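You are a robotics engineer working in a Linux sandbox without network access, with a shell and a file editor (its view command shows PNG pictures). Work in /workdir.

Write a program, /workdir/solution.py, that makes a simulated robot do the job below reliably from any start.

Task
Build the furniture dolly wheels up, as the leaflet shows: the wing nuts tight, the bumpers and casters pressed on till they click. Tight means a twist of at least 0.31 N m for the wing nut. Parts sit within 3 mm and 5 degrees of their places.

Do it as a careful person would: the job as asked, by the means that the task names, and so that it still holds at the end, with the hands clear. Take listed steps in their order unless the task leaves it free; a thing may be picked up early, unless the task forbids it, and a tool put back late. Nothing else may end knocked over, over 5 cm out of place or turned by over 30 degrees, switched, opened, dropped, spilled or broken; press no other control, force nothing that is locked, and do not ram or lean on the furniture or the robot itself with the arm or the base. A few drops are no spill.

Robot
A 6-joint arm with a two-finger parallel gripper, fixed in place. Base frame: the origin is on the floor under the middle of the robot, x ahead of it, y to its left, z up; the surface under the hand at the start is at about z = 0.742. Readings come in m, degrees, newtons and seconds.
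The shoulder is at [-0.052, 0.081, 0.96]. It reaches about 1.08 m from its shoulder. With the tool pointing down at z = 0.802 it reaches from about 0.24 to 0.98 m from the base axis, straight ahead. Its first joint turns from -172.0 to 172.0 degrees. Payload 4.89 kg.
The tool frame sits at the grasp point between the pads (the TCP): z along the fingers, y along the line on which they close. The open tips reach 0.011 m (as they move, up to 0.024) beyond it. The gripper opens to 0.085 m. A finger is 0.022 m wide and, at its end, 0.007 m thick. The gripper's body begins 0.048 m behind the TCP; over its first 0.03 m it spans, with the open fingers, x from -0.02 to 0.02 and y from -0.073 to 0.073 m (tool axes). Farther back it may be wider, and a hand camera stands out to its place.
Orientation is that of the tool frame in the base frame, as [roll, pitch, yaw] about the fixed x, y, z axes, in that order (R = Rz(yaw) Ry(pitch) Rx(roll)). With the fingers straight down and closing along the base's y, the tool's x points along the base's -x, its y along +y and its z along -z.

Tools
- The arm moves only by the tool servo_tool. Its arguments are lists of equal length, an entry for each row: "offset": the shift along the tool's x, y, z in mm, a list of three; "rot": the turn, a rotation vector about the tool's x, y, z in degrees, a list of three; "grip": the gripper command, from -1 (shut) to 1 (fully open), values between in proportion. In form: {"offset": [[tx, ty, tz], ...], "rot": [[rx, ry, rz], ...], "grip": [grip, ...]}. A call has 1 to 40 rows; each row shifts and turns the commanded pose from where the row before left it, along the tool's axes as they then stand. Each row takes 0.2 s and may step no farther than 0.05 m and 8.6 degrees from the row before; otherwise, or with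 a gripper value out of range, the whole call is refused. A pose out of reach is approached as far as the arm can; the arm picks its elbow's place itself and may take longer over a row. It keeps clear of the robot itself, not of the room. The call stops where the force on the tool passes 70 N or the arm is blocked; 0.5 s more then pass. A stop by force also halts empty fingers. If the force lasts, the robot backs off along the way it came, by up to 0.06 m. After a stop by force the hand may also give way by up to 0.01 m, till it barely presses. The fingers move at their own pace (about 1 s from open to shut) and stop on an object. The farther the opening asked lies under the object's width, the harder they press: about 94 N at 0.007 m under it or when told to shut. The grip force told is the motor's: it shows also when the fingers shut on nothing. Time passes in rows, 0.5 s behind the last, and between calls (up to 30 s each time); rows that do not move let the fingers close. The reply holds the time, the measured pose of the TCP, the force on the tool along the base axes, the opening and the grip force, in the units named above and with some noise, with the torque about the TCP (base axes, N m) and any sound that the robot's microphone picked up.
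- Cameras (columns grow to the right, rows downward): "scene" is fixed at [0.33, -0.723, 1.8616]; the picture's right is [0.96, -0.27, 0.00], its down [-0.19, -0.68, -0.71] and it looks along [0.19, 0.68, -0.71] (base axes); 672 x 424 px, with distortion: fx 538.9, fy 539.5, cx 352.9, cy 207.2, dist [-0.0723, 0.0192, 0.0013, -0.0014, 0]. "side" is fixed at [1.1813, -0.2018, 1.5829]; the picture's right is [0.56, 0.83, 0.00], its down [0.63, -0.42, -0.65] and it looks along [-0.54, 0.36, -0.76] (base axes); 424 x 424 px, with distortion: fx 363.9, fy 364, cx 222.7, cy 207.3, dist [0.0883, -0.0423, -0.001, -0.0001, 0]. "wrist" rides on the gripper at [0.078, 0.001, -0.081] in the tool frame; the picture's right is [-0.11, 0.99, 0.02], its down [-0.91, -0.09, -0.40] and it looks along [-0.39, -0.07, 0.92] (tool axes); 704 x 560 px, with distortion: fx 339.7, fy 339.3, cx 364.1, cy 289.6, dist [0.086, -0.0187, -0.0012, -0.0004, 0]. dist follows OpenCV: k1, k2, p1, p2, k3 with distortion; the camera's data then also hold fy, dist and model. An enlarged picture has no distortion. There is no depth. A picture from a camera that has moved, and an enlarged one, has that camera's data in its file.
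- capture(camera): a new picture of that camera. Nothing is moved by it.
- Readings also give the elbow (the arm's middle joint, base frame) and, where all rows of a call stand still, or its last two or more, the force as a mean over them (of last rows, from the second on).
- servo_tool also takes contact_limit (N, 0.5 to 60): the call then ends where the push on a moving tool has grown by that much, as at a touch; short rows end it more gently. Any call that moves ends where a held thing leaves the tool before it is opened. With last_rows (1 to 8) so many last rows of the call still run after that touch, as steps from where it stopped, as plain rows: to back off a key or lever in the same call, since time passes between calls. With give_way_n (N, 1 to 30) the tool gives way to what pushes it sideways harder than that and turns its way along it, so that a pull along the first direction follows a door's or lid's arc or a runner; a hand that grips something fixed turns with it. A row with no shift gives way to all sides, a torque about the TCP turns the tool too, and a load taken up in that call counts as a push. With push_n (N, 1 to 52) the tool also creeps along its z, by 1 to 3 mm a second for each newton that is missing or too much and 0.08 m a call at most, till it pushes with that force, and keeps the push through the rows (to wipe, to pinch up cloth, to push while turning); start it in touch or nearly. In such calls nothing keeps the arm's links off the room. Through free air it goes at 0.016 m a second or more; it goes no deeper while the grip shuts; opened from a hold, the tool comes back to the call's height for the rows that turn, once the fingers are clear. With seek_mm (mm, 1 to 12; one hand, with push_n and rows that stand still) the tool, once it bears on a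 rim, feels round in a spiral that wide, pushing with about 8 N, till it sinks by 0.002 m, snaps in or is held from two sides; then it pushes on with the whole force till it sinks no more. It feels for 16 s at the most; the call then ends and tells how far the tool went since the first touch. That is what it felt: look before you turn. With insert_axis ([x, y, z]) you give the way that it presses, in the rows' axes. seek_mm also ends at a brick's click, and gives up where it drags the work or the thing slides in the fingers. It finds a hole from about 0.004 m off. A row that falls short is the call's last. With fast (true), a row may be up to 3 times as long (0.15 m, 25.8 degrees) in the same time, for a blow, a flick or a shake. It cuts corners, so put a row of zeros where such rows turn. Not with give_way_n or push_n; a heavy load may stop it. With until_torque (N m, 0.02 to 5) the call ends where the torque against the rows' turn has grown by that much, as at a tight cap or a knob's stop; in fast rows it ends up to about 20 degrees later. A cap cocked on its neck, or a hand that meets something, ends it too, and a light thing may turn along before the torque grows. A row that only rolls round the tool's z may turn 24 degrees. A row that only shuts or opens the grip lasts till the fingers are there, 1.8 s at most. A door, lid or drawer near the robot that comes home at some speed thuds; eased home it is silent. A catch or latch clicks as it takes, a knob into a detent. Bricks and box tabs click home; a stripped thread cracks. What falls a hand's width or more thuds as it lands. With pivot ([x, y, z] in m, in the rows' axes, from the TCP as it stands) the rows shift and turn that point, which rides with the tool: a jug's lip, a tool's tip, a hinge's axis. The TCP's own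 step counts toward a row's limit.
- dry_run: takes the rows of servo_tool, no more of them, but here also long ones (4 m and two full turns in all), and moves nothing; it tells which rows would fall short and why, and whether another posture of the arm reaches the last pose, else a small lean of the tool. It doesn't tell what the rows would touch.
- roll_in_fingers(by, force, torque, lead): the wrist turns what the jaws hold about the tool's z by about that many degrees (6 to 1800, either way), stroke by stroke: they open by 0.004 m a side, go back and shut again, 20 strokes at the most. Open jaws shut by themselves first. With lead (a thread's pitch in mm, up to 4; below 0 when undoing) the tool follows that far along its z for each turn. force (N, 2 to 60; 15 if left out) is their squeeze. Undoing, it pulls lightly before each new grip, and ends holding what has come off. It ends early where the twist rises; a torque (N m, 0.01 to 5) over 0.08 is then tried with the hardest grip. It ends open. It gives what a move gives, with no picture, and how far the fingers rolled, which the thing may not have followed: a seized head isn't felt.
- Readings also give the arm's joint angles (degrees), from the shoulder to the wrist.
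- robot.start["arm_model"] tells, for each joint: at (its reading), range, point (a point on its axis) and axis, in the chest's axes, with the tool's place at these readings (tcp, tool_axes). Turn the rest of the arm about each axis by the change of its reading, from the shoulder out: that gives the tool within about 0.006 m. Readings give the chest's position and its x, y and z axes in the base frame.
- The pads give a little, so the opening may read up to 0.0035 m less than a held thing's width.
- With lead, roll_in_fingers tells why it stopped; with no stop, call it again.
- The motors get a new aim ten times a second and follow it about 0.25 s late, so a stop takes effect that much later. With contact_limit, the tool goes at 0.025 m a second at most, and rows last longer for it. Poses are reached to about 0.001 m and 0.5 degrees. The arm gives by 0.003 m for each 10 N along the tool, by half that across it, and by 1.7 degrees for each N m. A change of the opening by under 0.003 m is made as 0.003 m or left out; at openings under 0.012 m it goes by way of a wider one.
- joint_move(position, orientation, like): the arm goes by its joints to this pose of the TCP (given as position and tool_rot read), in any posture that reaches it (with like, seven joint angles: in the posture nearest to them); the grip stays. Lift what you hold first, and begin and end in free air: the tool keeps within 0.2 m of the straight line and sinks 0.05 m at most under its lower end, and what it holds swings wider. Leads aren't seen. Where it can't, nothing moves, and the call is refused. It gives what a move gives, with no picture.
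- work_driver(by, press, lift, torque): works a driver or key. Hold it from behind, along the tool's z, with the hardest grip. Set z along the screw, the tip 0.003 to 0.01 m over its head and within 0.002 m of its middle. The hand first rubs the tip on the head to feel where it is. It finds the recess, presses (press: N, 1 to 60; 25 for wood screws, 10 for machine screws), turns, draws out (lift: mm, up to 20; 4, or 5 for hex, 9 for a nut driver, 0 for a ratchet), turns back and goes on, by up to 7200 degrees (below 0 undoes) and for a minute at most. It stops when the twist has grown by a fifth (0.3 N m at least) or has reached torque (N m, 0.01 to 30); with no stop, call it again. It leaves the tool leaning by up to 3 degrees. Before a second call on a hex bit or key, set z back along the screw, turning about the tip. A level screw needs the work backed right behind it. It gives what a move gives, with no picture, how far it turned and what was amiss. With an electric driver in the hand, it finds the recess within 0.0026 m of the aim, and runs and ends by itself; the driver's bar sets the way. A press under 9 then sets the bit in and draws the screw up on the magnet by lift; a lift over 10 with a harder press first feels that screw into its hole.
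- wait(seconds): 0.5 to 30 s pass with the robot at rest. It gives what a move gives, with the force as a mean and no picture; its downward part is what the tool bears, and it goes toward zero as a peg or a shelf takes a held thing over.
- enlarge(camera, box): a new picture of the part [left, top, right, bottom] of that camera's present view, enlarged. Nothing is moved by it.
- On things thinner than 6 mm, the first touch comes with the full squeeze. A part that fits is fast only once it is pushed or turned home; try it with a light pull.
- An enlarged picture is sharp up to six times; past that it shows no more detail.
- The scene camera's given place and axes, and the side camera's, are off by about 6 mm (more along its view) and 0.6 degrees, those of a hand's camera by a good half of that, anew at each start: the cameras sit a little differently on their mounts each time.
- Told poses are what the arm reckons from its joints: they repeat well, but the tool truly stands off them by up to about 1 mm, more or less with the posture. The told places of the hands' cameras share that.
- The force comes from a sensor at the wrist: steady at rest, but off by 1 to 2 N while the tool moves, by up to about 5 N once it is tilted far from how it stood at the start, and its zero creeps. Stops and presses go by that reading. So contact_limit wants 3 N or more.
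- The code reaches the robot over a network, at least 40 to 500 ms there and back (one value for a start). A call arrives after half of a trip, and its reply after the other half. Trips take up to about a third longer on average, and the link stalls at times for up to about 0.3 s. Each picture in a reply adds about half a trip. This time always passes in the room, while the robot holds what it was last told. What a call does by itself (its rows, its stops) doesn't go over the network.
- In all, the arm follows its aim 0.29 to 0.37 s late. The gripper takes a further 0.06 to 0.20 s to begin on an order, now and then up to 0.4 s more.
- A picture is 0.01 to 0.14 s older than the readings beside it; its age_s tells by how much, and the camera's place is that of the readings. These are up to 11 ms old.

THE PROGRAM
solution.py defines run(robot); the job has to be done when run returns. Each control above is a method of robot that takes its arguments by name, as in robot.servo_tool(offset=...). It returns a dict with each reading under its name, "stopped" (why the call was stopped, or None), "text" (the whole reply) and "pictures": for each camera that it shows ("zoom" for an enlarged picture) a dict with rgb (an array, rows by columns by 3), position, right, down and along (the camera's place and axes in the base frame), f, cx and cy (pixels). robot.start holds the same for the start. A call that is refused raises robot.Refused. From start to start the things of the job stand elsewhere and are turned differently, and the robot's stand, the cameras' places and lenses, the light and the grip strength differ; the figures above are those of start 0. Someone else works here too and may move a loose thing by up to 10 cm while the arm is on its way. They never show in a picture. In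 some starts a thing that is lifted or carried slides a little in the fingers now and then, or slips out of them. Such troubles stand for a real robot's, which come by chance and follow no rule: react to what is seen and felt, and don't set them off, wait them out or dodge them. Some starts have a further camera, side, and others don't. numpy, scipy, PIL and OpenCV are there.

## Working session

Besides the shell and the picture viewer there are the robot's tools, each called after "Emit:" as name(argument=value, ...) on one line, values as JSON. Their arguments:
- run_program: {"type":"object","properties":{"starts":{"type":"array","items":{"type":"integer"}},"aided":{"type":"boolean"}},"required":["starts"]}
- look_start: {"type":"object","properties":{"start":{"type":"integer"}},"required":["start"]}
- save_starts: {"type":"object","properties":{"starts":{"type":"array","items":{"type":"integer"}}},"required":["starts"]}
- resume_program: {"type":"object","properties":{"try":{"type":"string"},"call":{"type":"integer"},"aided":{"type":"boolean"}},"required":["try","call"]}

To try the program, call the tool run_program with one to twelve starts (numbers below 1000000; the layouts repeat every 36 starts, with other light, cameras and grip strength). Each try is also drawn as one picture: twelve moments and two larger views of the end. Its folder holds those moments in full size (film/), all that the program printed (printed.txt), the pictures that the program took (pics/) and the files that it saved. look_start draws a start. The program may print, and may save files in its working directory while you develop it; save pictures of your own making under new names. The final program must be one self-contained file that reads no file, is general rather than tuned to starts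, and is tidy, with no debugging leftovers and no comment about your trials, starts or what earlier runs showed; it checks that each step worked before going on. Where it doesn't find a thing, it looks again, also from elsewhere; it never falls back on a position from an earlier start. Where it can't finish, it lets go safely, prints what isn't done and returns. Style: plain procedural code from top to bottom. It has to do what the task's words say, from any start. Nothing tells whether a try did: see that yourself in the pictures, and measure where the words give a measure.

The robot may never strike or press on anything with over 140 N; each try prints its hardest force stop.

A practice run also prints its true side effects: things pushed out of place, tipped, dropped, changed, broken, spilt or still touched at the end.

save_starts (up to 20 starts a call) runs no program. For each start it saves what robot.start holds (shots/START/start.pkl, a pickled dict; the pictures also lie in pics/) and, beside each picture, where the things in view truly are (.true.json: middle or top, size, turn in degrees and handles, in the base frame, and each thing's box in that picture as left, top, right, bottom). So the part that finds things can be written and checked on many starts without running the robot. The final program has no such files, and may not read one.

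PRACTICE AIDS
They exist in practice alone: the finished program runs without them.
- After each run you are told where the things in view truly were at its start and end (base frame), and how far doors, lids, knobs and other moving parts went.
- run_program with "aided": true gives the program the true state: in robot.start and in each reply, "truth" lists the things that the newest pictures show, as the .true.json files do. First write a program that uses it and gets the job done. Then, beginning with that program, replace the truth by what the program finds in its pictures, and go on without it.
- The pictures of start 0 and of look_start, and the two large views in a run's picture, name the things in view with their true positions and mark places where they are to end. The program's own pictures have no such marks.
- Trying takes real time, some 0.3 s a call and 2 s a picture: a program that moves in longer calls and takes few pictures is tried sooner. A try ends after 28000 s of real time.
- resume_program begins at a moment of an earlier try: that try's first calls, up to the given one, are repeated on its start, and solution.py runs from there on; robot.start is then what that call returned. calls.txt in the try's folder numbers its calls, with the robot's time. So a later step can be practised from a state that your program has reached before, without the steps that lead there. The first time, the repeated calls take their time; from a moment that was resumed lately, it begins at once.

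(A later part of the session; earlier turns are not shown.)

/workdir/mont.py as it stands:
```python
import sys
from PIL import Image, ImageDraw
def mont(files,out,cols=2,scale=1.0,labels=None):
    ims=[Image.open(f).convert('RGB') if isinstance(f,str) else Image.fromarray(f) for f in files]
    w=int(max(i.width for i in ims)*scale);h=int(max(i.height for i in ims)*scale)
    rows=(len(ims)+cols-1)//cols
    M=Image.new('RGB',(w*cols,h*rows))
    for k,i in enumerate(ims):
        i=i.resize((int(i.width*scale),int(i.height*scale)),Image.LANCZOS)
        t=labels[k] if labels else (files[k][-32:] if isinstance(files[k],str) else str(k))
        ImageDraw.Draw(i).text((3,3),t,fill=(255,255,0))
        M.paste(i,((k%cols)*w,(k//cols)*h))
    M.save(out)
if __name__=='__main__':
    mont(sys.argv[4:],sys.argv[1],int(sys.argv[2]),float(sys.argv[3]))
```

Emit:
resume_program(try="007_start0", call=67)

```text
start 0: the program ran to its end; ended at 304 s after 79 calls; force stops 0; side effects: none; picture: runs/008_start0/film.png
truly, at the start (base frame, m): caster batten middle [0.403, 0.501, 0.755], turned 30.0 degrees; caster batten middle [0.353, 0.588, 0.755], turned 35.0 degrees; washer middle [0.632, -0.079, 0.764], turned -31.0 degrees; washer middle [0.695, -0.026, 0.764], turned 135.0 degrees; washer middle [0.761, 0.028, 0.764], turned 120.0 degrees; washer middle [0.822, 0.08, 0.764], turned -45.0 degrees; corner bumper middle [0.243, 0.635, 0.75], turned 12.0 degrees; wing nut middle [0.701, -0.192, 0.753], turned 83.0 degrees; caster middle [0.583, -0.02, 0.781], turned -50.0 degrees; corner bumper middle [0.379, 0.713, 0.75], turned -139.0 degrees; wing nut middle [0.962, -0.05, 0.753], turned -158.0 degrees; caster middle [0.426, 0.166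, 0.758], turned -37.0 degrees; corner bumper middle [0.596, 0.783, 0.75], turned 166.0 degrees; wing nut middle [0.856, -0.152, 0.753], turned 111.0 degrees; caster middle [0.711, 0.086, 0.781], turned -50.0 degrees; corner bumper middle [0.698, 0.479, 0.75], turned 132.0 degrees
truly, at the end (base frame, m): caster batten middle [0.507, 0.261, 0.774], turned -56.0 degrees; caster batten middle [0.353, 0.588, 0.755], turned 35.0 degrees; washer middle [0.632, -0.079, 0.764], turned -31.0 degrees; washer middle [0.535, 0.221, 0.786], turned -95.0 degrees; washer middle [0.76, 0.028, 0.764], turned 120.0 degrees; washer middle [0.822, 0.08, 0.764], turned -45.0 degrees; corner bumper middle [0.363, 0.385, 0.769], turned 12.0 degrees; wing nut middle [0.535, 0.221, 0.799], turned -24.0 degrees; caster middle [0.584, 0.148, 0.803], turned -56.0 degrees; corner bumper middle [0.379, 0.713, 0.75], turned -139.0 degrees; wing nut middle [0.962, -0.05, 0.753], turned -158.0 degrees; caster middle [0.44, 0.155, 0.758], turned -76.0 degrees; corner bumper middle [0.596, 0.783, 0.75], turned 166.0 degrees; wing nut middle [0.856, -0.152, 0.753], turned 111.0 degrees; caster middle [0.711, 0.086, 0.781], turned -50.0 degrees; corner bumper middle [0.698, 0.479, 0.75], turned 132.0 degrees
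 -0.05, 0.01] gap 0.0288 94.0 | None []
inhand caster [0.03 0.14 0.12] [-0.1  -0.02  0.04] 0.9
seen socket [-0.54 -0.22  0.  ] [-0. -0. -0.] 0.97
inhand caster [ 0.06  0.02 -0.07] [ 0.01 -0.    0.08] 0.87
seat [583.15 148.14 828.47]
near 245.8 [582.5 147.8 853.4] [179.8, -0.1, 124.0] F [-0.2, -0.4, -1.4] M [0.06, -0.01, 0.03] gap 0.0288 93.8 | None []
touch 249.5 [582.9 148.2 829.7] [179.9, -0.1, 124.0] F [-0.5, -0.5, 0.4] M [0.06, -0.04, 0.02] gap 0.0288 93.1 | stopped in row 15: the force on the tool changed by as much as was asked; the commanded pose now lies on the row's line, as far along as the tool got []
push10 251.1 [583.3 148.2 829.6] [179.9, -0.1, 124.0] F [-1.8, -0.4, 10.0] M [0.02, 0.1, 0.02] gap 0.0288 93.3 | None []
push20 252.8 [583.5 148.  829.5] [179.9, -0.1, 124.0] F [-2.4, -1.1, 19.6] M [-0.01, 0.17, 0.03] gap 0.0288 94.2 | None []
push30 254.5 [583.5 147.9 829.4] [179.9, -0.1, 124.1] F [-4.1, -1.6, 29.2] M [0.05, 0.31, 0.04] gap 0.0288 93.8 | None []
push40 256.2 [583.7 147.8 829.3] [179.9, -0.1, 124.1] F [-5.9, -1.3, 39.0] M [-0.01, 0.45, 0.06] gap 0.0288 93.5 | None []
push50 258.1 [583.8 147.6 829.2] [179.8, -0.2, 124.1] F [-8.6, -2.1, 48.3] M [0.1, 0.49, 0.06] gap 0.0288 93.9 | None []
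open 260.9 [583.8 147.6 829.6] [-180.0, -0.2, 124.1] F [-0.1, -0.3, -0.2] M [0.04, 0.0, 0.01] gap 0.0435 0.4 | None []
up 262.6 [581.7 148.8 867.4] [180.0, -0.2, 124.0] F [-0.7, 0.2, 0.0] M [-0.03, -0.08, 0.01] gap 0.0435 0.1 | None []
seen caster head [ 0.44 -0.4   1.02] [-0.18  0.31  0.  ] 0.9
down 272.4 [413.2 136.  767.8] [179.9, 20.0, -127.6] F [-0.9, -0.6, 0.2] M [0.07, -0.1, 0.02] gap 0.0688 0.1 | None []
grip 274.5 [413.2 135.9 768.2] [179.9, 20.0, -127.6] F [-0.6, -0.8, 0.6] M [0.13, -0.09, 0.03] gap 0.0518 88.0 | None []
lift 276.2 [412.5 135.5 838. ] [-179.8, 20.1, -127.6] F [-0.7, -0.3, -0.9] M [0.01, -0.07, 0.0] gap 0.0518 87.3 | None []
inhand caster [-0.31  0.93  0.55] [-0.59  0.14 -0.81] 0.95
tilt 283.4 [520.7 420.  899.7] [179.6, 50.0, 88.6] F [2.2, 1.1, -1.4] M [-0.15, 0.26, -0.22] gap 0.0518 87.4 | None []
inhand caster [-0.29  0.06  0.55] [-0.    0.54 -0.  ] 0.77
tilt 286.9 [520.4 419.3 899.7] [-166.0, 85.9, 102.0] F [2.3, 1.0, -1.3] M [-0.08, 0.11, -0.29] gap 0.0518 87.3 | None ['out of reach, approached as far as the arm can: row 6 (row 6: joint 6 at its end (1 is at the shoulder); short by 0.0 m and 4.0 degrees)']
inhand caster [-0.05  0.84  0.49] [-0.23  0.47 -1.1 ] 0.79
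seen caster [ 0.52  0.34 -1.  ] [-0.37  0.95 -0.5 ] 0.7
```

```bash
cd /workdir && d=$(ls -d runs/008*); head -32 $d/printed.txt; python3 mont.py v/a.png 4 0.7 $d/pics/*zoom.png; tail -3 $d/calls.txt
```

```text
shut 127.6 [535.1 219.6 820.5] [-180.0, -0.2, -96.1] F [-0.6, -3.8, 0.6] M [-0.07, 0.07, 0.01] gap 0.0182 54.8 | None []
turn 130.3 [535.5 221.9 819.7] [-179.9, -0.1, 84.3] F [1.3, 2.7, 2.6] M [0.18, 0.01, 0.03] gap 0.0182 54.3 | None []
back 133.7 [534.9 218.9 819. ] [-179.9, -0.2, -96.1] F [-0.8, -0.4, 0.6] M [0.05, -0.1, 0.0] gap 0.056 0.1 | None []
shut 136.4 [535.2 220.2 820.3] [-179.9, -0.2, -96.3] F [-0.1, -0.9, 0.2] M [0.12, 0.0, 0.0] gap 0.0182 54.9 | None []
turn 139.2 [535.2 221.2 819.4] [-179.9, -0.2, 83.9] F [0.9, 2.7, 2.9] M [-0.05, 0.02, 0.03] gap 0.0182 54.2 | None []
back 142.7 [535.7 219.3 818.8] [-179.7, -0.3, -95.9] F [-0.2, 0.2, 1.1] M [-0.03, -0.01, 0.0] gap 0.056 0.2 | None []
turn 148.1 [535.5 221.6 818.3] [-179.9, -0.2, 84.1] F [-2.0, 2.1, 2.8] M [0.26, -0.08, 0.03] gap 0.0182 61.3 | None []
turn 157.3 [535.5 221.8 817.2] [-179.9, -0.3, 83.9] F [-1.4, 5.4, 2.6] M [0.07, 0.05, 0.04] gap 0.0182 61.6 | None []
turn 166.8 [535.5 220.7 816. ] [-179.9, -0.2, 83.8] F [0.3, 2.9, 2.8] M [-0.05, 0.0, 0.04] gap 0.0189 57.7 | None []
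turn 175.6 [535.5 221.1 814.7] [-179.8, -0.2, 83.9] F [-1.7, 2.8, 2.7] M [0.06, 0.04, 0.04] gap 0.0189 72.9 | None []
turn 184.9 [535.2 221.4 813.6] [179.9, 0.0, 83.9] F [-2.3, 2.8, 0.0] M [0.3, -0.15, 0.03] gap 0.0192 69.5 | None []
turn 194.3 [535.4 221.6 812.4] [180.0, -0.1, 84.0] F [-3.1, 3.2, 3.3] M [0.17, -0.13, 0.04] gap 0.0192 70.4 | None []
turn 205.5 [535.1 220.7 811.7] [-180.0, -0.1, 83.8] F [0.1, 3.0, 2.5] M [-0.04, 0.08, 0.05] gap 0.0192 69.0 | None []
turn 214.3 [534.6 220.5 811.6] [-180.0, -0.2, 174.0] F [0.3, -0.3, 0.2] M [-0.01, 0.02, -0.06] gap 0.0192 69.6 | stopped in row 5: the torque grew by the amount asked; the commanded pose is now the measured one []
more 217.0 [534.6 220.6 811.6] [180.0, -0.2, 171.0] F [-0.7, -0.9, 2.8] M [-0.03, -0.03, 0.08] gap 0.0192 70.2 | None []
more 218.9 [534.6 220.6 811.6] [180.0, -0.2, 168.1] F [0.0, 0.5, 3.8] M [-0.17, 0.06, 0.13] gap 0.0192 69.5 | None []
more 220.8 [534.6 220.6 811.6] [180.0, -0.1, 165.4] F [0.1, 0.4, 3.5] M [0.15, 0.09, 0.1] gap 0.0192 69.7 | None []
more 222.7 [534.6 220.6 811.6] [-180.0, -0.1, 162.4] F [-1.7, 0.2, 4.0] M [0.22, -0.2, 0.2] gap 0.0192 69.9 | None []
more 224.6 [534.6 220.8 811.5] [-179.9, -0.1, 159.5] F [-1.5, -1.1, 4.7] M [0.25, -0.02, 0.11] gap 0.0192 69.5 | None []
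more 226.4 [534.6 220.8 811.5] [-179.9, -0.1, 156.5] F [-0.9, -0.9, 3.8] M [0.32, -0.08, 0.19] gap 0.0192 69.6 | None []
down 237.1 [583.2 -20.5 807.6] [-179.8, 0.1, 129.5] F [0.0, -0.6, 0.0] M [0.09, 0.01, 0.03] gap 0.0448 0.0 | None []
grip 239.0 [583.1 -20.7 807.7] [179.9, -0.2, 129.5] F [-0.2, -0.2, 0.4] M [-0.01, 0.01, 0.03] gap 0.0288 94.0 | None []
lift 240.7 [583.1 -21.1 877.9] [179.9, -0.2, 129.5] F [-0.4, 0.0, -1.3] M [0.0, -0.05, 0.01] gap 0.0288 94.0 | None []
inhand caster [0.03 0.14 0.12] [-0.1  -0.02  0.04] 0.9
seen socket [-0.54 -0.22  0.  ] [-0. -0. -0.] 0.97
inhand caster [ 0.06  0.02 -0.07] [ 0.01 -0.    0.08] 0.87
seat [583.15 148.14 828.47]
near 245.8 [582.5 147.8 853.4] [179.8, -0.1, 124.0] F [-0.2, -0.4, -1.4] M [0.06, -0.01, 0.03] gap 0.0288 93.8 | None []
touch 249.5 [582.9 148.2 829.7] [179.9, -0.1, 124.0] F [-0.5, -0.5, 0.4] M [0.06, -0.04, 0.02] gap 0.0288 93.1 | stopped in row 15: the force on the tool changed by as much as was asked; the commanded pose now lies on the row's line, as far along as the tool got []
push10 251.1 [583.3 148.2 829.6] [179.9, -0.1, 124.0] F [-1.8, -0.4, 10.0] M [0.02, 0.1, 0.02] gap 0.0288 93.3 | None []
push20 252.8 [583.5 148.  829.5] [179.9, -0.1, 124.0] F [-2.4, -1.1, 19.6] M [-0.01, 0.17, 0.03] gap 0.0288 94.2 | None []
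push30 254.5 [583.5 147.9 829.4] [179.9, -0.1, 124.1] F [-4.1, -1.6, 29.2] M [0.05, 0.31, 0.04] gap 0.0288 93.8 | None []
144 301.5 s servo_tool
145 303.2 s servo_tool
146 303.5 s enlarge
```

View /workdir/v/a.png

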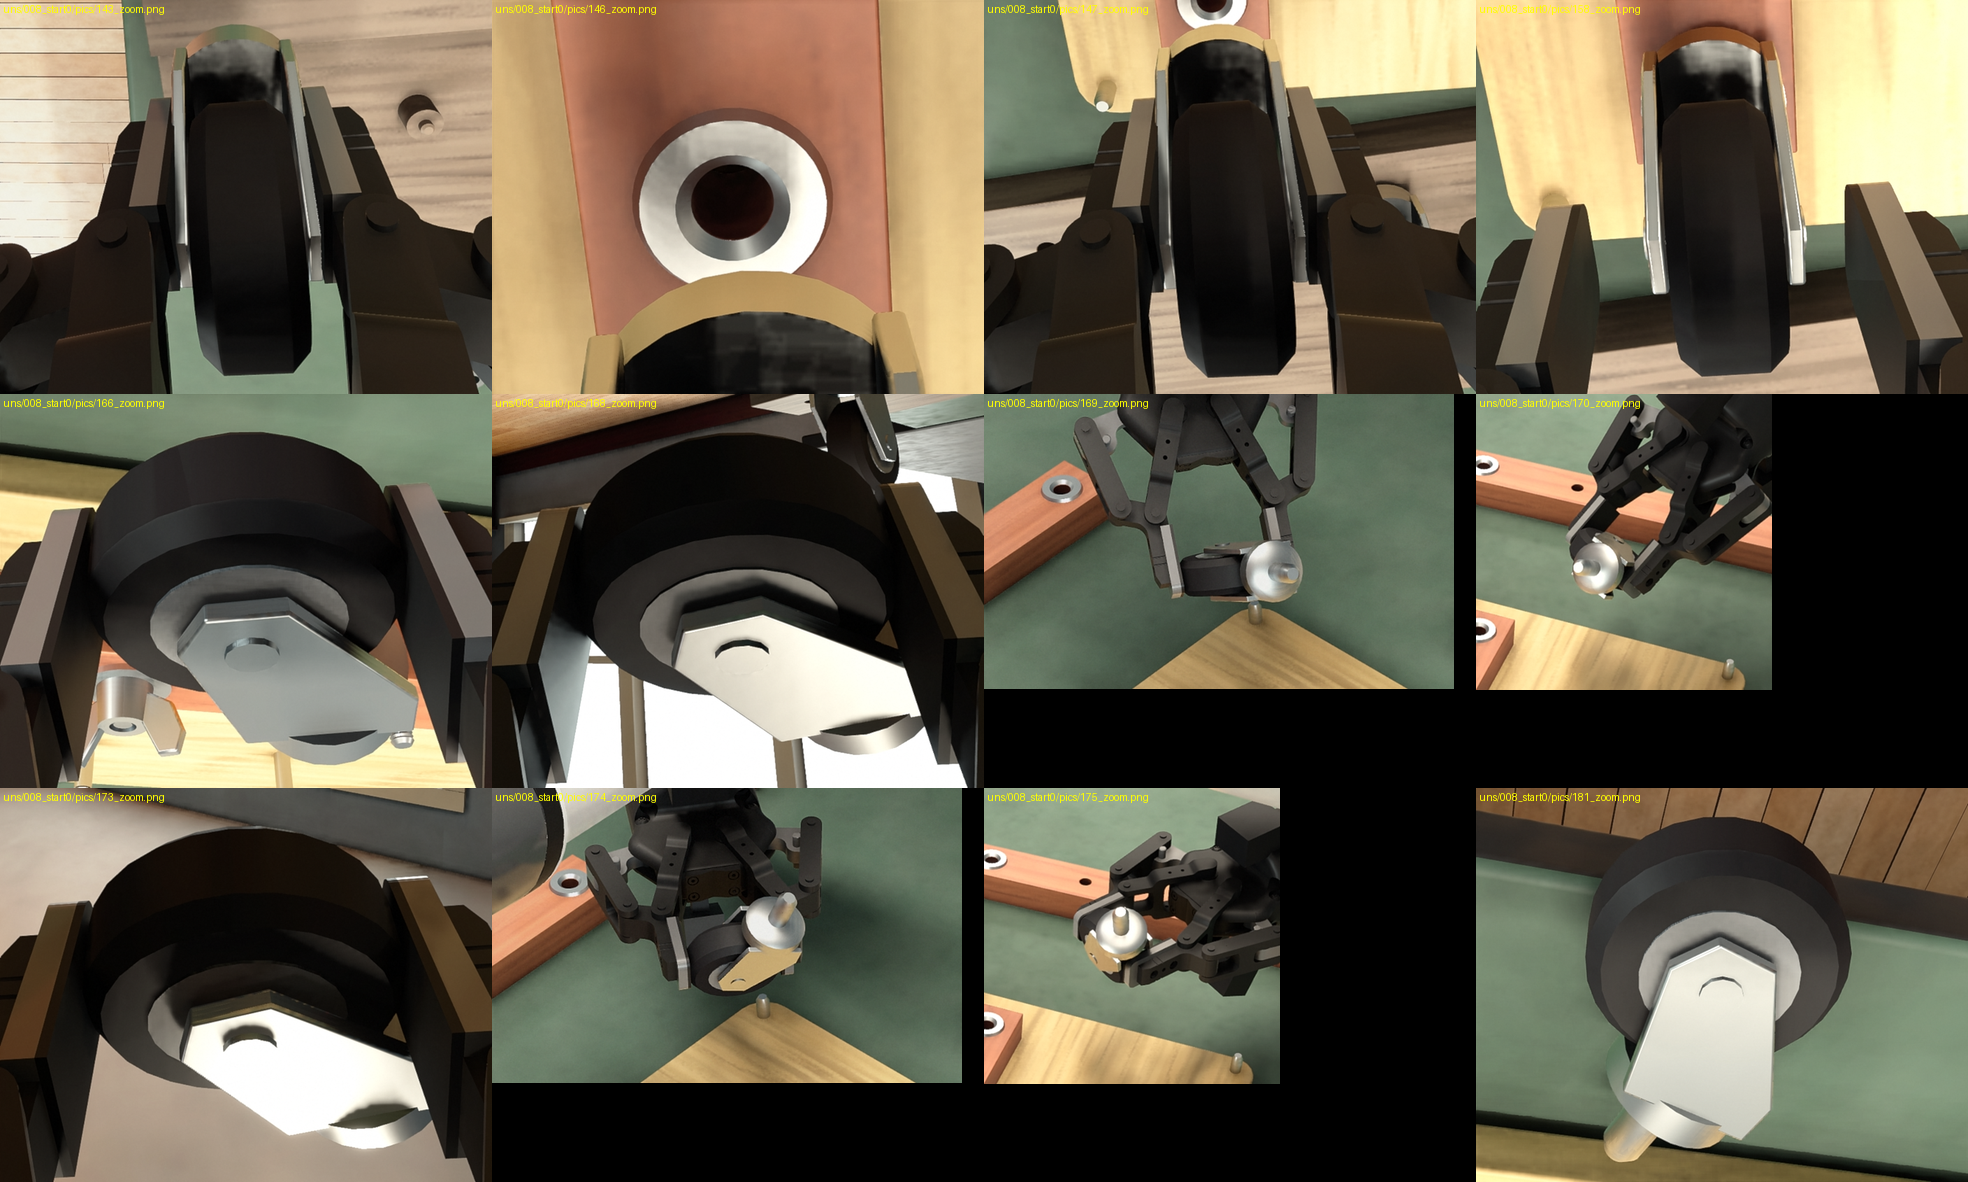

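```bash
cd /workdir && ls && ls src exp runs && wc -l src/*.py exp/*.py && cat src/a_head.py src/b_models.py
```

```text
exp
mont.py
pics
runs
shots
solution.py
src
start0
v
exp:
ba.py
dims.py
dv.py
e1.py
e2.py
e3.py
e4.py
e5.py
lib0.py
vt.py
x0.py

runs:
002_start0
003_start0
004_start0
005_start0
006_start0
007_start0
008_start0

src:
a_head.py
b_models.py
c_vision.py
d_arm.py
   90 src/a_head.py
  133 src/b_models.py
  164 src/c_vision.py
  140 src/d_arm.py
   35 exp/ba.py
   68 exp/dims.py
   20 exp/dv.py
   18 exp/e1.py
   38 exp/e2.py
   15 exp/e3.py
   29 exp/e4.py
   36 exp/e5.py
   61 exp/lib0.py
   18 exp/vt.py
   23 exp/x0.py
  888 total
"""Builds the furniture dolly wheels up: bumpers, battens, washers, wing nuts, casters.

Lengths are in mm, angles in degrees, poses are 4 x 4 matrices in the base frame.
Everything is located by fitting edge models of the parts to pictures of the hand camera.
"""
import itertools

import cv2
import numpy as np
from numpy.linalg import inv, norm
from scipy.spatial.transform import Rotation

UP = np.array([0.0, 0.0, 1.0])
arm = {}      # the robot and its latest readings
world = {}    # what has been found on the table
shapes = {}   # edge models at the size of this kit


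# ---------------------------------------------------------------- geometry

def shift(x, y, z):
    T = np.eye(4)
    T[:3, 3] = x, y, z
    return T


def turn(vector):
    T = np.eye(4)
    T[:3, :3] = cv2.Rodrigues(np.radians(np.array(vector, float)))[0]
    return T


def rx(angle):
    return turn([angle, 0, 0])


def ry(angle):
    return turn([0, angle, 0])


def rz(angle):
    return turn([0, 0, angle])


def at(T):
    return T[:3, 3]


def apply(T, points):
    return np.asarray(points, float) @ T[:3, :3].T + T[:3, 3]


def placed(T, position):
    """T with its origin at position."""
    return shift(*(position - at(T))) @ T


def raised(T, height):
    return shift(0, 0, height) @ T


def turned(T, vector, pivot):
    """T turned by a rotation vector about a point."""
    return shift(*pivot) @ turn(vector) @ shift(*-np.asarray(pivot)) @ T


def rotvec(T):
    return Rotation.from_matrix(T[:3, :3]).as_rotvec(degrees=True)


def unit(v):
    return v / (norm(v, axis=-1, keepdims=True) + 1e-12)


def bearing(v):
    return np.degrees(np.arctan2(v[1], v[0]))


def wrap(angle, period=360):
    return (angle + period / 2) % period - period / 2


def between(a, b):
    return np.degrees(np.arccos(np.clip(unit(a) @ unit(b), -1, 1)))


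def apart(a, b):
    """Level distance of two points."""
    return norm((np.asarray(a)[..., :2] - np.asarray(b)[..., :2]), axis=-1)


# ---------------------------------------------------------------- edge models
# A convex solid is a stack of closed outlines. A shape holds points along the edges of its
# solids and of its holes, each with the normals of the two faces that meet there.

def lathe(profile, T=np.eye(4), sides=40):
    a = np.arange(sides) * 2 * np.pi / sides
    unit_ring = np.c_[np.cos(a), np.sin(a)] / np.cos(np.pi / sides)
    return apply(T, [np.c_[r * unit_ring, np.full(sides, z)] for r, z in profile])


def prism(outline, low, high, T=np.eye(4)):
    return apply(T, [[(x, y, z) for x, y in outline] for z in (low, high)])


def block(x0, x1, y0, y1, z0, z1):
    return prism([(x0, y0), (x1, y0), (x1, y1), (x0, y1)], z0, z1)


def hole(radius, T):
    """A circle on the face that looks along the z of T."""
    return lathe([(radius, 0)], T)[0], T[:3, 2]


def make_shape(solids, holes=(), scale=1.0, spacing=2.5):
    """solids: (stack of outlines, weight of each outline's edge); holes count fully."""
    edges, planes = [], []
    for stack, weights in solids:
        stack = stack * scale
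        weights = np.broadcast_to(weights, len(stack))
        ahead = np.roll(stack, -1, axis=1)
        middle = stack.mean(axis=(0, 1))
        walls = unit(np.cross(ahead[:-1] - stack[:-1], stack[1:] - stack[:-1]))
        cap = np.broadcast_to(unit(np.cross(stack[0], ahead[0]).sum(0)), (1,) + stack.shape[1:])
        normals = np.concatenate([cap, walls, cap])
        corners = np.concatenate([stack[:1], stack])
        normals = normals * np.sign(((corners - middle) * normals).sum(2, keepdims=True))
        faces = np.concatenate([normals, (corners * normals).sum(2, keepdims=True)], axis=2)
        planes.append(np.vstack([faces[0, :1], faces[-1, :1], faces[1:-1].reshape(-1, 4)]))
        for i, k in np.ndindex(stack.shape[:2]):
            edges.append((stack[i, k], ahead[i, k], normals[i, k], normals[i + 1, k], weights[i], False))
            if i:
                edges.append((stack[i - 1, k], stack[i, k], normals[i, k - 1], normals[i, k],
                              (weights[i - 1] + weights[i]) / 2, False))
    for ring, normal in holes:
        edges += [(a * scale, b * scale, normal, normal, 1.0, True) for a, b in zip(ring, np.roll(ring, -1, 0))]
    rows = []
    for a, b, left, right, weight, drawn in edges:
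        count = max(1, round(norm(b - a) / spacing))
        rest = np.r_[unit(b - a), left, right, weight, drawn or left @ right < 0.9]
        rows += [np.concatenate([a + (b - a) * (k + 0.5) / count, rest]) for k in range(count)]
    rows = np.array(rows)
    points = rows[:, :3]
    middle = (points.min(0) + points.max(0)) / 2
    return dict(points=points, along=rows[:, 3:6], left=rows[:, 6:9], right=rows[:, 9:12], weight=rows[:, 12],
                crease=rows[:, 13] > 0, planes=planes, middle=middle, radius=norm(points - middle, axis=1).max(),
                cloud=points[np.unique(np.round(points / 5), axis=0, return_index=True)[1]])


CORNERS = ((1, 1), (-1, 1), (-1, -1), (1, -1))
PIN, BOLT, SOCKET = (176, 111), (48, 62), 128     # places on the deck and along a batten
DECK_TOP, BATTEN_TOP, SOCKET_TOP, WASHER_TOP = 18, 42, 44, 44
PIN_TOP, BOLT_TOP, STEM = 32.3, 55.5, 21
AXLE = (12, 0, 40)
PIN_PROFILE = [(4, DECK_TOP), (4, PIN_TOP - 2.5), (2.3, PIN_TOP)]
BOLT_PROFILE = [(4, DECK_TOP), (4, BOLT_TOP - 1.5), (2.75, BOLT_TOP)]


def deck_shape(scale):
    rim = [(173 * sx + 16.9 * np.cos(a), 108 * sy + 16.9 * np.sin(a))
           for k, (sx, sy) in enumerate(CORNERS) for a in np.radians(np.arange(0, 91, 15) + 90 * k)]
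    posts = [(lathe(profile, shift(x * sx, y * sy, 0), 16), (0, 0.3, 1))
             for (x, y), profile in ((PIN, PIN_PROFILE), (BOLT, BOLT_PROFILE)) for sx, sy in CORNERS]
    return make_shape([(prism(rim, 0, DECK_TOP - 0.2), (0.1, 0.5))] + posts, scale=scale, spacing=6)


def build_shapes(scale):
    """All parts of the kit keep their proportions; scale is the size of this one."""
    def add(name, solids, holes=(), spacing=2.5):
        shapes[name] = make_shape(solids, holes, scale, spacing)

    shapes["deck"] = deck_shape(scale)
    add("pin", [(lathe(PIN_PROFILE, shift(0, 0, -DECK_TOP), 24), (0.3, 0.3, 1))], spacing=1)
    add("bolt", [(lathe([(4, 46)] + BOLT_PROFILE[1:], shift(0, 0, -BATTEN_TOP), 24), (0, 0.4, 1))], spacing=1)
    add("bumper", [(lathe([(20, 0), (22, 3), (22, 13), (20, 16)]), (0.2, 0.3, 0.7, 1))],
        [hole(4.3, shift(0, 0, 16)), hole(4.3, rx(180))])
    add("washer", [(lathe([(15, 0), (15, 2)]), (0.3, 1))], [hole(4.5, shift(0, 0, 2))])
    wing = [(7, 2), (17, 7), (21, 16), (18.8, 22), (13, 21.2), (7, 11.5)]
    add("nut", [(lathe([(9.5, 0), (8, 12)]), (0.3, 1))]
        + [(prism(wing, -1.75, 1.75, rz(a) @ rx(90)), 0.6) for a in (0, 180)],
        [hole(4.27, shift(0, 0, 12)), hole(4.27, rx(180))], 1.5)
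    ends = [shift(side * SOCKET, 0, 26) for side in (1, -1)]
    flange = [(12.85, -2), (12, 0)]
    add("socket", [(lathe(flange), (0.3, 1))], [hole(7.25, np.eye(4))])
    add("batten", [(block(-150, 150, -20, 20, 0, 23.9), (0.3, 1))] + [(lathe(flange, T), (0.3, 1)) for T in ends],
        [hole(4.6, shift(side * BOLT[0], 0, 24)) for side in (1, -1)] + [hole(7.25, T) for T in ends], 4)
    fork = [(6.3, 48.7), (-13.8, 20.2), (-13.8, 9.5), (14.9, 9.5), (22.9, 40.1), (18, 48.7)]
    head = [(lathe([(11.8, 0), (16, 3.1), (16, 11.2)]), 0.5),
            (lathe([(21.9, -9.7), (24.9, -5.9), (24.9, 5.9), (21.9, 9.7)], shift(*AXLE) @ rx(90)), 1)]
    head += [(prism(fork, side * 11, side * 13.8, rx(90)), (0.4, 1)) for side in (1, -1)]
    hubs = [hole(15, shift(*AXLE) @ rx(a) @ shift(0, 0, 9.7)) for a in (90, -90)]
    add("caster", head + [(lathe([(3.1, -STEM), (4.95, 3 - STEM), (4.95, 0)], sides=20), (1, 0.5, 0.5))], hubs)
    add("caster head", head, hubs)


def hidden(planes, points, eye):
    """Which of the points are covered, seen from eye, by convex solids given as their planes."""
    covered = np.zeros(len(points), bool)
    for faces in planes:
        start = points @ faces[:, :3].T - faces[:, 3] + 0.2
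        slope = faces[:, :3] @ eye - faces[:, 3] + 0.2 - start
        cut = -start / np.where(abs(slope) < 1e-9, 1e-9, slope)
        covered |= np.where(slope < 0, cut, 0).max(1, initial=0) < np.where(slope >= 0, cut, 1).min(1, initial=1)
    return covered


def tip_depth(gap):
    """How far the fingertips reach beyond the TCP at this opening."""
    return np.sqrt(57 ** 2 - (gap / 2 - 6) ** 2) - 33


def finger_boxes(gap):
    """The fingers as boxes (x0, x1, y0, y1, z0, z1) in the tool frame."""
    tip, y = tip_depth(gap), gap / 2
    one = [(-11.5, 11.5, y, y + 7.5, tip - 38, tip), (-9, 9, y + 2, y + 16, tip - 38, tip - 9),
           (-15, 15, y, y + 21, tip - 62, tip - 37), (-20, 20, y + 2, y + 36, tip - 90, tip - 48)]
    return one + [(x0, x1, -y1, -y0, z0, z1) for x0, x1, y0, y1, z0, z1 in one]


def finger_planes(gap):
    axes = np.array([[-1, 0, 0], [1, 0, 0], [0, -1, 0], [0, 1, 0], [0, 0, -1], [0, 0, 1]])
    return [np.c_[axes, np.array(box) * axes.sum(1) + 1.5] for box in finger_boxes(gap)]
```

```bash
cd /workdir && cat src/c_vision.py src/d_arm.py
```

```text
# ---------------------------------------------------------------- fitting shapes to pictures
# A view is an enlarged (so undistorted) picture with the camera's told pose, the tool's pose
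# and the things that ride in front of the lens.

def eye_of(view):
    return view["told"] @ arm["eye_fix"]


def pixels(view, points):
    q = apply(inv(eye_of(view)), points)
    return view["f"] * q[..., :2] / np.maximum(q[..., 2:], 1.0) + view["centre"]


def smoothed(view, sigma):
    """The picture with its shadows lifted, blurred by about sigma pixels."""
    level = max(0, round(2 * np.log2(max(sigma, 1e-3) / 0.9)))
    if level not in view["blurs"]:
        lifted = 16 * np.sqrt(view["rgb"].astype(np.float32) + 6)
        view["blurs"][level] = cv2.GaussianBlur(lifted, (0, 0), 0.9 * 2 ** (level / 2))
    return view["blurs"][level]


def in_sight(view, points):
    """Which of the points lie in the picture and behind neither the fingers nor what they hold."""
    uv = pixels(view, points)
    clear = (uv > 4).all(1) & (uv < np.array(view["rgb"].shape[1::-1]) - 5).all(1)
    for planes, T in view["screens"]:
        clear[clear] = ~hidden(planes, apply(inv(T), points[clear]), apply(inv(T), at(eye_of(view))))
    return clear


def outline(shape, T, eye):
    """Places, directions and weights of the edge points that show from eye."""
    local = apply(inv(T), eye)
    rays = local - shape["points"]
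    left, right = (rays * shape["left"]).sum(1) > 0, (rays * shape["right"]).sum(1) > 0
    shown = np.flatnonzero(((left ^ right) | (shape["crease"] & left)) & (shape["weight"] > 0))
    shown = shown[~hidden(shape["planes"], shape["points"][shown], local)]
    return apply(T, shape["points"][shown]), shape["along"][shown] @ T[:3, :3].T, shape["weight"][shown]


def find_edges(shape, T, view, reach):
    """For each visible edge point: place, direction across, way to the picture's edge, weight, clearness."""
    eye = at(eye_of(view))
    points, along, weight = outline(shape, T, eye)
    keep = in_sight(view, points) & (norm(np.cross(unit(points - eye), along), axis=1) > 0.25)
    points, along, weight = points[keep], along[keep], weight[keep]
    if not len(points):
        return points, along, weight, weight, weight
    across = unit(np.cross(points - eye, along))
    pixel = np.median((points - eye) @ eye_of(view)[:3, 2]) / view["f"]
    reach = max(reach, 3 * pixel)
    step = max(reach / 12, 0.7 * pixel)
    ways = np.arange(-round(reach / step) - 2, round(reach / step) + 3) * step
    picture = smoothed(view, 0.9 * step / pixel)
    profile = 0
    for side in (-2 * step, 0, 2 * step):
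        uv = pixels(view, (points + side * along)[:, None] + ways[:, None] * across[:, None])
        profile = profile + cv2.remap(picture, uv.astype(np.float32), None, cv2.INTER_LINEAR,
                                      borderMode=cv2.BORDER_REPLICATE) / 3
    slope = norm(profile[:, 2:] - profile[:, :-2], axis=2)
    floor = 2.5 * np.percentile(slope, 20) + 1.5
    before, here, after = slope[:, :-2], slope[:, 1:-1], slope[:, 2:]
    clearness = np.clip((here - min(floor, 8)) / 8, 0, 1) * (here >= before) * (here > after)
    best = (clearness * here ** 0.3 * np.exp(-1.5 * (ways[2:-2] / reach) ** 2)).argmax(1)
    pick = np.arange(len(points)), best
    bend = np.minimum(before[pick] - 2 * here[pick] + after[pick], -1e-6)
    way = ways[2:-2][best] + step * np.clip((before[pick] - after[pick]) / (2 * bend), -0.5, 0.5)
    return points, across, way, weight, clearness[pick]


def agreement(shape, T, views):
    """The share of the shape's visible edges that the pictures bear out."""
    found = total = 0
    for view in views:
        pixel = norm(at(T) - at(eye_of(view))) / view["f"]
        tolerance = max(0.3 + min(shape["radius"], 100) / 150, 0.9 * pixel)
        _, _, way, weight, clearness = find_edges(shape, T, view, 2 * tolerance)
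        found += (weight * np.minimum(2 * clearness, 1) * (abs(way) < tolerance)).sum()
        total += weight.sum()
    return found / max(total, 12)


def robust_step(A, ways, weights, softness, slack, so_far):
    """Least squares that discounts outliers; slack says how far each unknown may stray."""
    step = np.zeros(A.shape[1])
    for _ in range(4):
        w = 4 * weights / (1 + ((ways - A @ step) / softness) ** 2) ** 2 / max(softness, 0.3) ** 2 * 0.09
        step = np.linalg.solve(A.T @ (w[:, None] * A) + np.diag(slack ** -2.0),
                               A.T @ (w * ways) - so_far / slack ** 2)
    return step


def fit(shape, T, views, slack, reach=2.0, axes=np.eye(4)):
    """Draws the pose T to the pictures' edges. slack: leeway of the three shifts and turns along axes."""
    slack, so_far, R = np.maximum(np.array(slack, float), 1e-3), np.zeros(6), axes[:3, :3]
    for span in np.geomspace(reach, min(reach, 0.5 + shape["radius"] / 200), 5):
        found = [find_edges(shape, T, view, span) for view in views]
        points, across, ways, weight, clearness = (np.concatenate(column) for column in zip(*found))
        pivot = apply(T, shape["middle"])
        A = np.c_[across @ R, np.radians(np.cross(points - pivot, across)) @ R]
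        step = robust_step(A, ways, weight * clearness, 0.5 * span, slack, so_far)
        so_far += step
        T = shift(*R @ step[:3]) @ turned(T, R @ step[3:], pivot)
    return T, agreement(shape, T, views)


def from_above(view, middle, half, cell):
    """The picture laid on the level square round middle: colours, where it is seen, and each cell's place."""
    ticks = np.arange(-round(half / cell), round(half / cell) + 1) * cell
    places = np.dstack(np.meshgrid(ticks, ticks) + (np.zeros((len(ticks),) * 2),)) + middle
    pixel = norm(middle - at(eye_of(view))) / view["f"]
    flat = cv2.remap(smoothed(view, 0.5 * cell / pixel), pixels(view, places).astype(np.float32), None,
                     cv2.INTER_LINEAR, borderMode=cv2.BORDER_REPLICATE)
    coarse = cv2.resize(places, (len(ticks) // 6 + 1,) * 2)
    seen = in_sight(view, coarse.reshape(-1, 3)).reshape(coarse.shape[:2])
    return flat, cv2.resize(seen.astype(np.float32), flat.shape[:2]) > 0.99, places


def edge_maps(flat, seen):
    """For eight directions, how surely an edge crosses that direction at each cell (0 to 1)."""
    gx, gy = cv2.Sobel(flat, cv2.CV_32F, 1, 0) / 4, cv2.Sobel(flat, cv2.CV_32F, 0, 1) / 4
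    xx, yy, xy = (gx * gx).sum(2), (gy * gy).sum(2), (gx * gy).sum(2)
    power = xx + yy
    floor = 6 * np.percentile(power[seen], 30) + 30 if seen.any() else 1.0
    strength = power / (0.5 * power + 0.5 * cv2.dilate(power, np.ones((3, 3))) + floor) * seen
    cos2, sin2 = (xx - yy) / (power + 1e-6), 2 * xy / (power + 1e-6)
    maps = [strength * np.maximum(cos2 * np.cos(a) + sin2 * np.sin(a), 0) ** 2 for a in np.arange(8) * np.pi / 4]
    return [cv2.GaussianBlur(m.astype(np.float32), (0, 0), 0.6) for m in maps]


def match(maps, offsets, along, weight, margin):
    """Slides edge points (offsets in cells) over the maps; the result is smaller by margin all round."""
    size = len(maps[0]) - 2 * margin
    corners = np.clip(np.round(offsets).astype(int) + margin, 0, 2 * margin)
    directions = np.round(np.arctan2(along[:, 0], -along[:, 1]) / np.pi * 8).astype(int) % 8
    total = np.zeros((size, size), np.float32)
    for (x, y), direction, w in zip(corners, directions, weight):
        cv2.scaleAdd(maps[direction][y:y + size, x:x + size], float(w), total, total)
    return total / max(weight.sum(), 1e-6)


def search(shape, guesses, view, within, keep=3):
    """Tries each guessed pose at all level shifts up to within; gives the best few poses."""
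    eye = at(eye_of(view))
    cell = float(np.clip(shape["radius"] / 45, 0.4, 1.5))
    middle = np.mean([apply(T, shape["middle"]) for T in guesses], axis=0)
    slant = norm(eye - middle) / (eye[2] - middle[2])
    margin = round((shape["radius"] * min(slant, 2) + 10) / cell)
    flat, seen, _ = from_above(view, middle, (margin + round(within / cell)) * cell, cell)
    maps = edge_maps(flat, seen)
    results = []
    for T in guesses:
        points, along, weight = outline(shape, T, eye)
        some = slice(None, None, len(points) // 130 + 1)
        ends = [eye + (p - eye) * ((middle[2] - eye[2]) / (p[:, 2:] - eye[2]))
                for p in (points[some], points[some] + 0.5 * along[some])]
        scores = match(maps, (ends[0] - middle)[:, :2] / cell, ends[1] - ends[0], weight[some], margin)
        _, top, _, where = cv2.minMaxLoc(scores)
        results.append((top, shift(*(np.array(where) - len(scores) // 2) * cell, 0) @ T))
    results.sort(key=lambda result: -result[0])
    return [T for _, T in results[:keep]]


# ---------------------------------------------------------------- the arm

HAND_DOWN = np.diag([-1.0, 1.0, -1.0, 1.0])
OPEN = 85.0


def hand(position, heading, tilt=0.0):
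    """Tool pose whose camera looks along heading, the fingers swung that way by tilt from straight down."""
    return shift(*position) @ rz(heading) @ ry(-tilt) @ HAND_DOWN


def read_arm_model(start):
    """Link lengths, from the axes of the joints."""
    model = start["arm_model"]
    point, axis = np.array(model["point"]) * 1000, np.array(model["axis"])

    def link(a, b):
        return norm(np.cross(point[b] - point[a], axis[1]))

    wrist = point[5] + axis[1] * ((point[6] - point[5]) @ axis[1])
    wrist = wrist + axis[5] * ((point[6] - wrist) @ axis[5])
    arm.update(base=np.array(start["chest position"]) * 1000 + [point[0][0], point[0][1], point[1][2]],
               upper=link(1, 3), fore=link(3, 4), aside=(wrist - point[0]) @ axis[1],
               neck=norm(np.cross(wrist - point[4], axis[1])), hand=norm(np.array(model["tcp"]) * 1000 - wrist))


def posture(T):
    """Base turn and the three wrist angles for a tool pose, and the forearm's end (out, up) from the shoulder."""
    z = T[:3, 2]
    wrist = at(T) - arm["hand"] * z - arm["base"]
    swing = np.arctan2(wrist[1], wrist[0]) - np.arcsin(min(1, arm["aside"] / norm(wrist[:2])))
    out, left = np.array([np.cos(swing), np.sin(swing), 0]), np.array([-np.sin(swing), np.cos(swing), 0])
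    back = unit(z[2] * out - (z @ out) * UP)
    end = wrist + arm["neck"] * back
    angles = swing, np.arctan2(-back[2], -back @ out), np.arcsin(z @ left), np.arctan2(-back @ T[:3, 1], back @ T[:3, 0])
    return np.degrees(angles), np.array([end @ out, end[2]])


def in_reach(T, spare=8):
    (_, pitch, side, roll), end = posture(T)
    return bool(abs(roll) < 170 and abs(side) < 72 and abs(pitch) < 100 and end[0] > 130
                and norm(end) < arm["upper"] + arm["fore"] - spare)


def path(A, B, step=45.0, twist=7.5):
    """Poses from A to B on a straight line; the wrist angles blend, so none runs past its end."""
    first, last = posture(A)[0], posture(B)[0]
    count = max(1, int(np.ceil(norm(at(B) - at(A)) / step)))
    while True:
        poses = [A]
        for share in np.arange(1, count + 1) / count:
            swing, pitch, side, roll = first + share * (last - first)
            poses.append(shift(*(at(A) + share * (at(B) - at(A)))) @ rz(swing) @ ry(-pitch) @ rx(side) @ rz(-roll)
                         @ HAND_DOWN)
        widest = max(norm(rotvec(inv(a) @ b)) for a, b in zip(poses, poses[1:]))
        if widest <= twist:
            return poses[1:]
        count = max(count + 1, int(count * widest / twist))


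def note(reply):
    T = shift(*np.array(reply["position"]) * 1000)
    T[:3, :3] = Rotation.from_euler("xyz", reply["tool_rot"], degrees=True).as_matrix()
    arm.update(T=T, gap=reply["finger_gap"] * 1000, force=np.array(reply["force"]))
    return reply


def follow_aim(travel, disturbed):
    """Rows add to the commanded pose, which the readings only scatter round: keep a running estimate of it."""
    off, twist = at(arm["T"]) - at(arm["aim"]), rotvec(arm["T"] @ inv(arm["aim"]))
    if disturbed or norm(off) > 2.5 or norm(twist) > 1.2:
        arm.update(aim=arm["T"], doubt=np.ones(2))
        return
    doubt = arm["doubt"] + [0.05 + arm["doubt"][1] * (travel / 150) ** 2, 0.02]
    arm["doubt"] = gain = doubt / (doubt + 1)
    arm["aim"] = shift(*gain[0] * off) @ turned(arm["aim"], gain[1] * twist, at(arm["aim"]))


def send(poses, openings=None, **options):
    """Runs the tool through poses, a row each; openings are in mm."""
    openings = openings or [arm["opening"]] * len(poses)
    for k in range(0, len(poses), 40):
        chain = [arm["aim"]] + poses[k:k + 40]
        steps = [inv(a) @ b for a, b in zip(chain, chain[1:])]
        reply = note(arm["robot"].servo_tool(
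            offset=[at(s).round(3).tolist() for s in steps], rot=[rotvec(s).round(4).tolist() for s in steps],
            grip=[float(np.clip(2 * o / OPEN - 1, -1, 1)) for o in openings[k:k + 40]], **options))
        arm.update(aim=chain[-1], opening=openings[k:k + 40][-1])
        follow_aim(norm(at(chain[-1]) - at(chain[0])), reply["stopped"] or "push_n" in options)
        if reply["stopped"]:
            break
    return reply


def go(*targets, step=45.0, rest=1, **options):
    poses = [arm["aim"]]
    for T in targets:
        poses += path(poses[-1], T, step)
    return send(poses[1:] + poses[-1:] * rest, **options)


def set_fingers(opening):
    return send([arm["aim"]], [min(opening, OPEN)])


def told_pose(picture):
    T = shift(*np.array(picture["position"]) * 1000)
    T[:3, :3] = Rotation.from_matrix(np.c_[picture["right"], picture["down"], picture["along"]]).as_matrix()
    return T


def look(points=None, margin=0.0):
    """A view from the hand camera: all of it, or enlarged round the points with a margin in mm."""
    lens = arm["lens"]
    size = np.array(lens["rgb"].shape[1::-1])
    low, high = np.zeros(2), size
    if points is not None:
        q = apply(inv(arm["T"] @ arm["mount"] @ arm["eye_fix"]), np.atleast_2d(points))
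        depth = np.maximum(q[:, 2:], 20)
        uv, pad = lens["f"] * q[:, :2] / depth + [lens["cx"], lens["cy"]], lens["f"] * margin / depth
        low, high = np.clip((uv - pad).min(0), 0, size), np.clip((uv + pad).max(0), 0, size)
        half = size / 2 * np.clip(((high - low) / size).max(), 1 / 6, 1)
        middle = np.clip((low + high) / 2, half, size - half)
        low, high = middle - half, middle + half
    picture = arm["robot"].enlarge(camera="wrist", box=[int(round(v)) for v in (*low, *high)])["pictures"]["zoom"]
    told = told_pose(picture)
    tool = told @ inv(arm["mount"])
    return dict(rgb=picture["rgb"], f=picture["f"], centre=np.array([picture["cx"], picture["cy"]]) - 0.5,
                told=told, tool=tool, blurs={}, screens=[(finger_planes(arm["gap"]), tool)])


def wake(robot):
    arm.clear()
    arm.update(robot=robot, eye_fix=np.eye(4), doubt=np.ones(2))
    note(robot.start)
    read_arm_model(robot.start)
    lens = robot.start["pictures"].get("wrist") or robot.capture(camera="wrist")["pictures"]["wrist"]
    arm.update(aim=arm["T"], opening=OPEN, lens=lens, mount=inv(arm["T"]) @ told_pose(lens))
```

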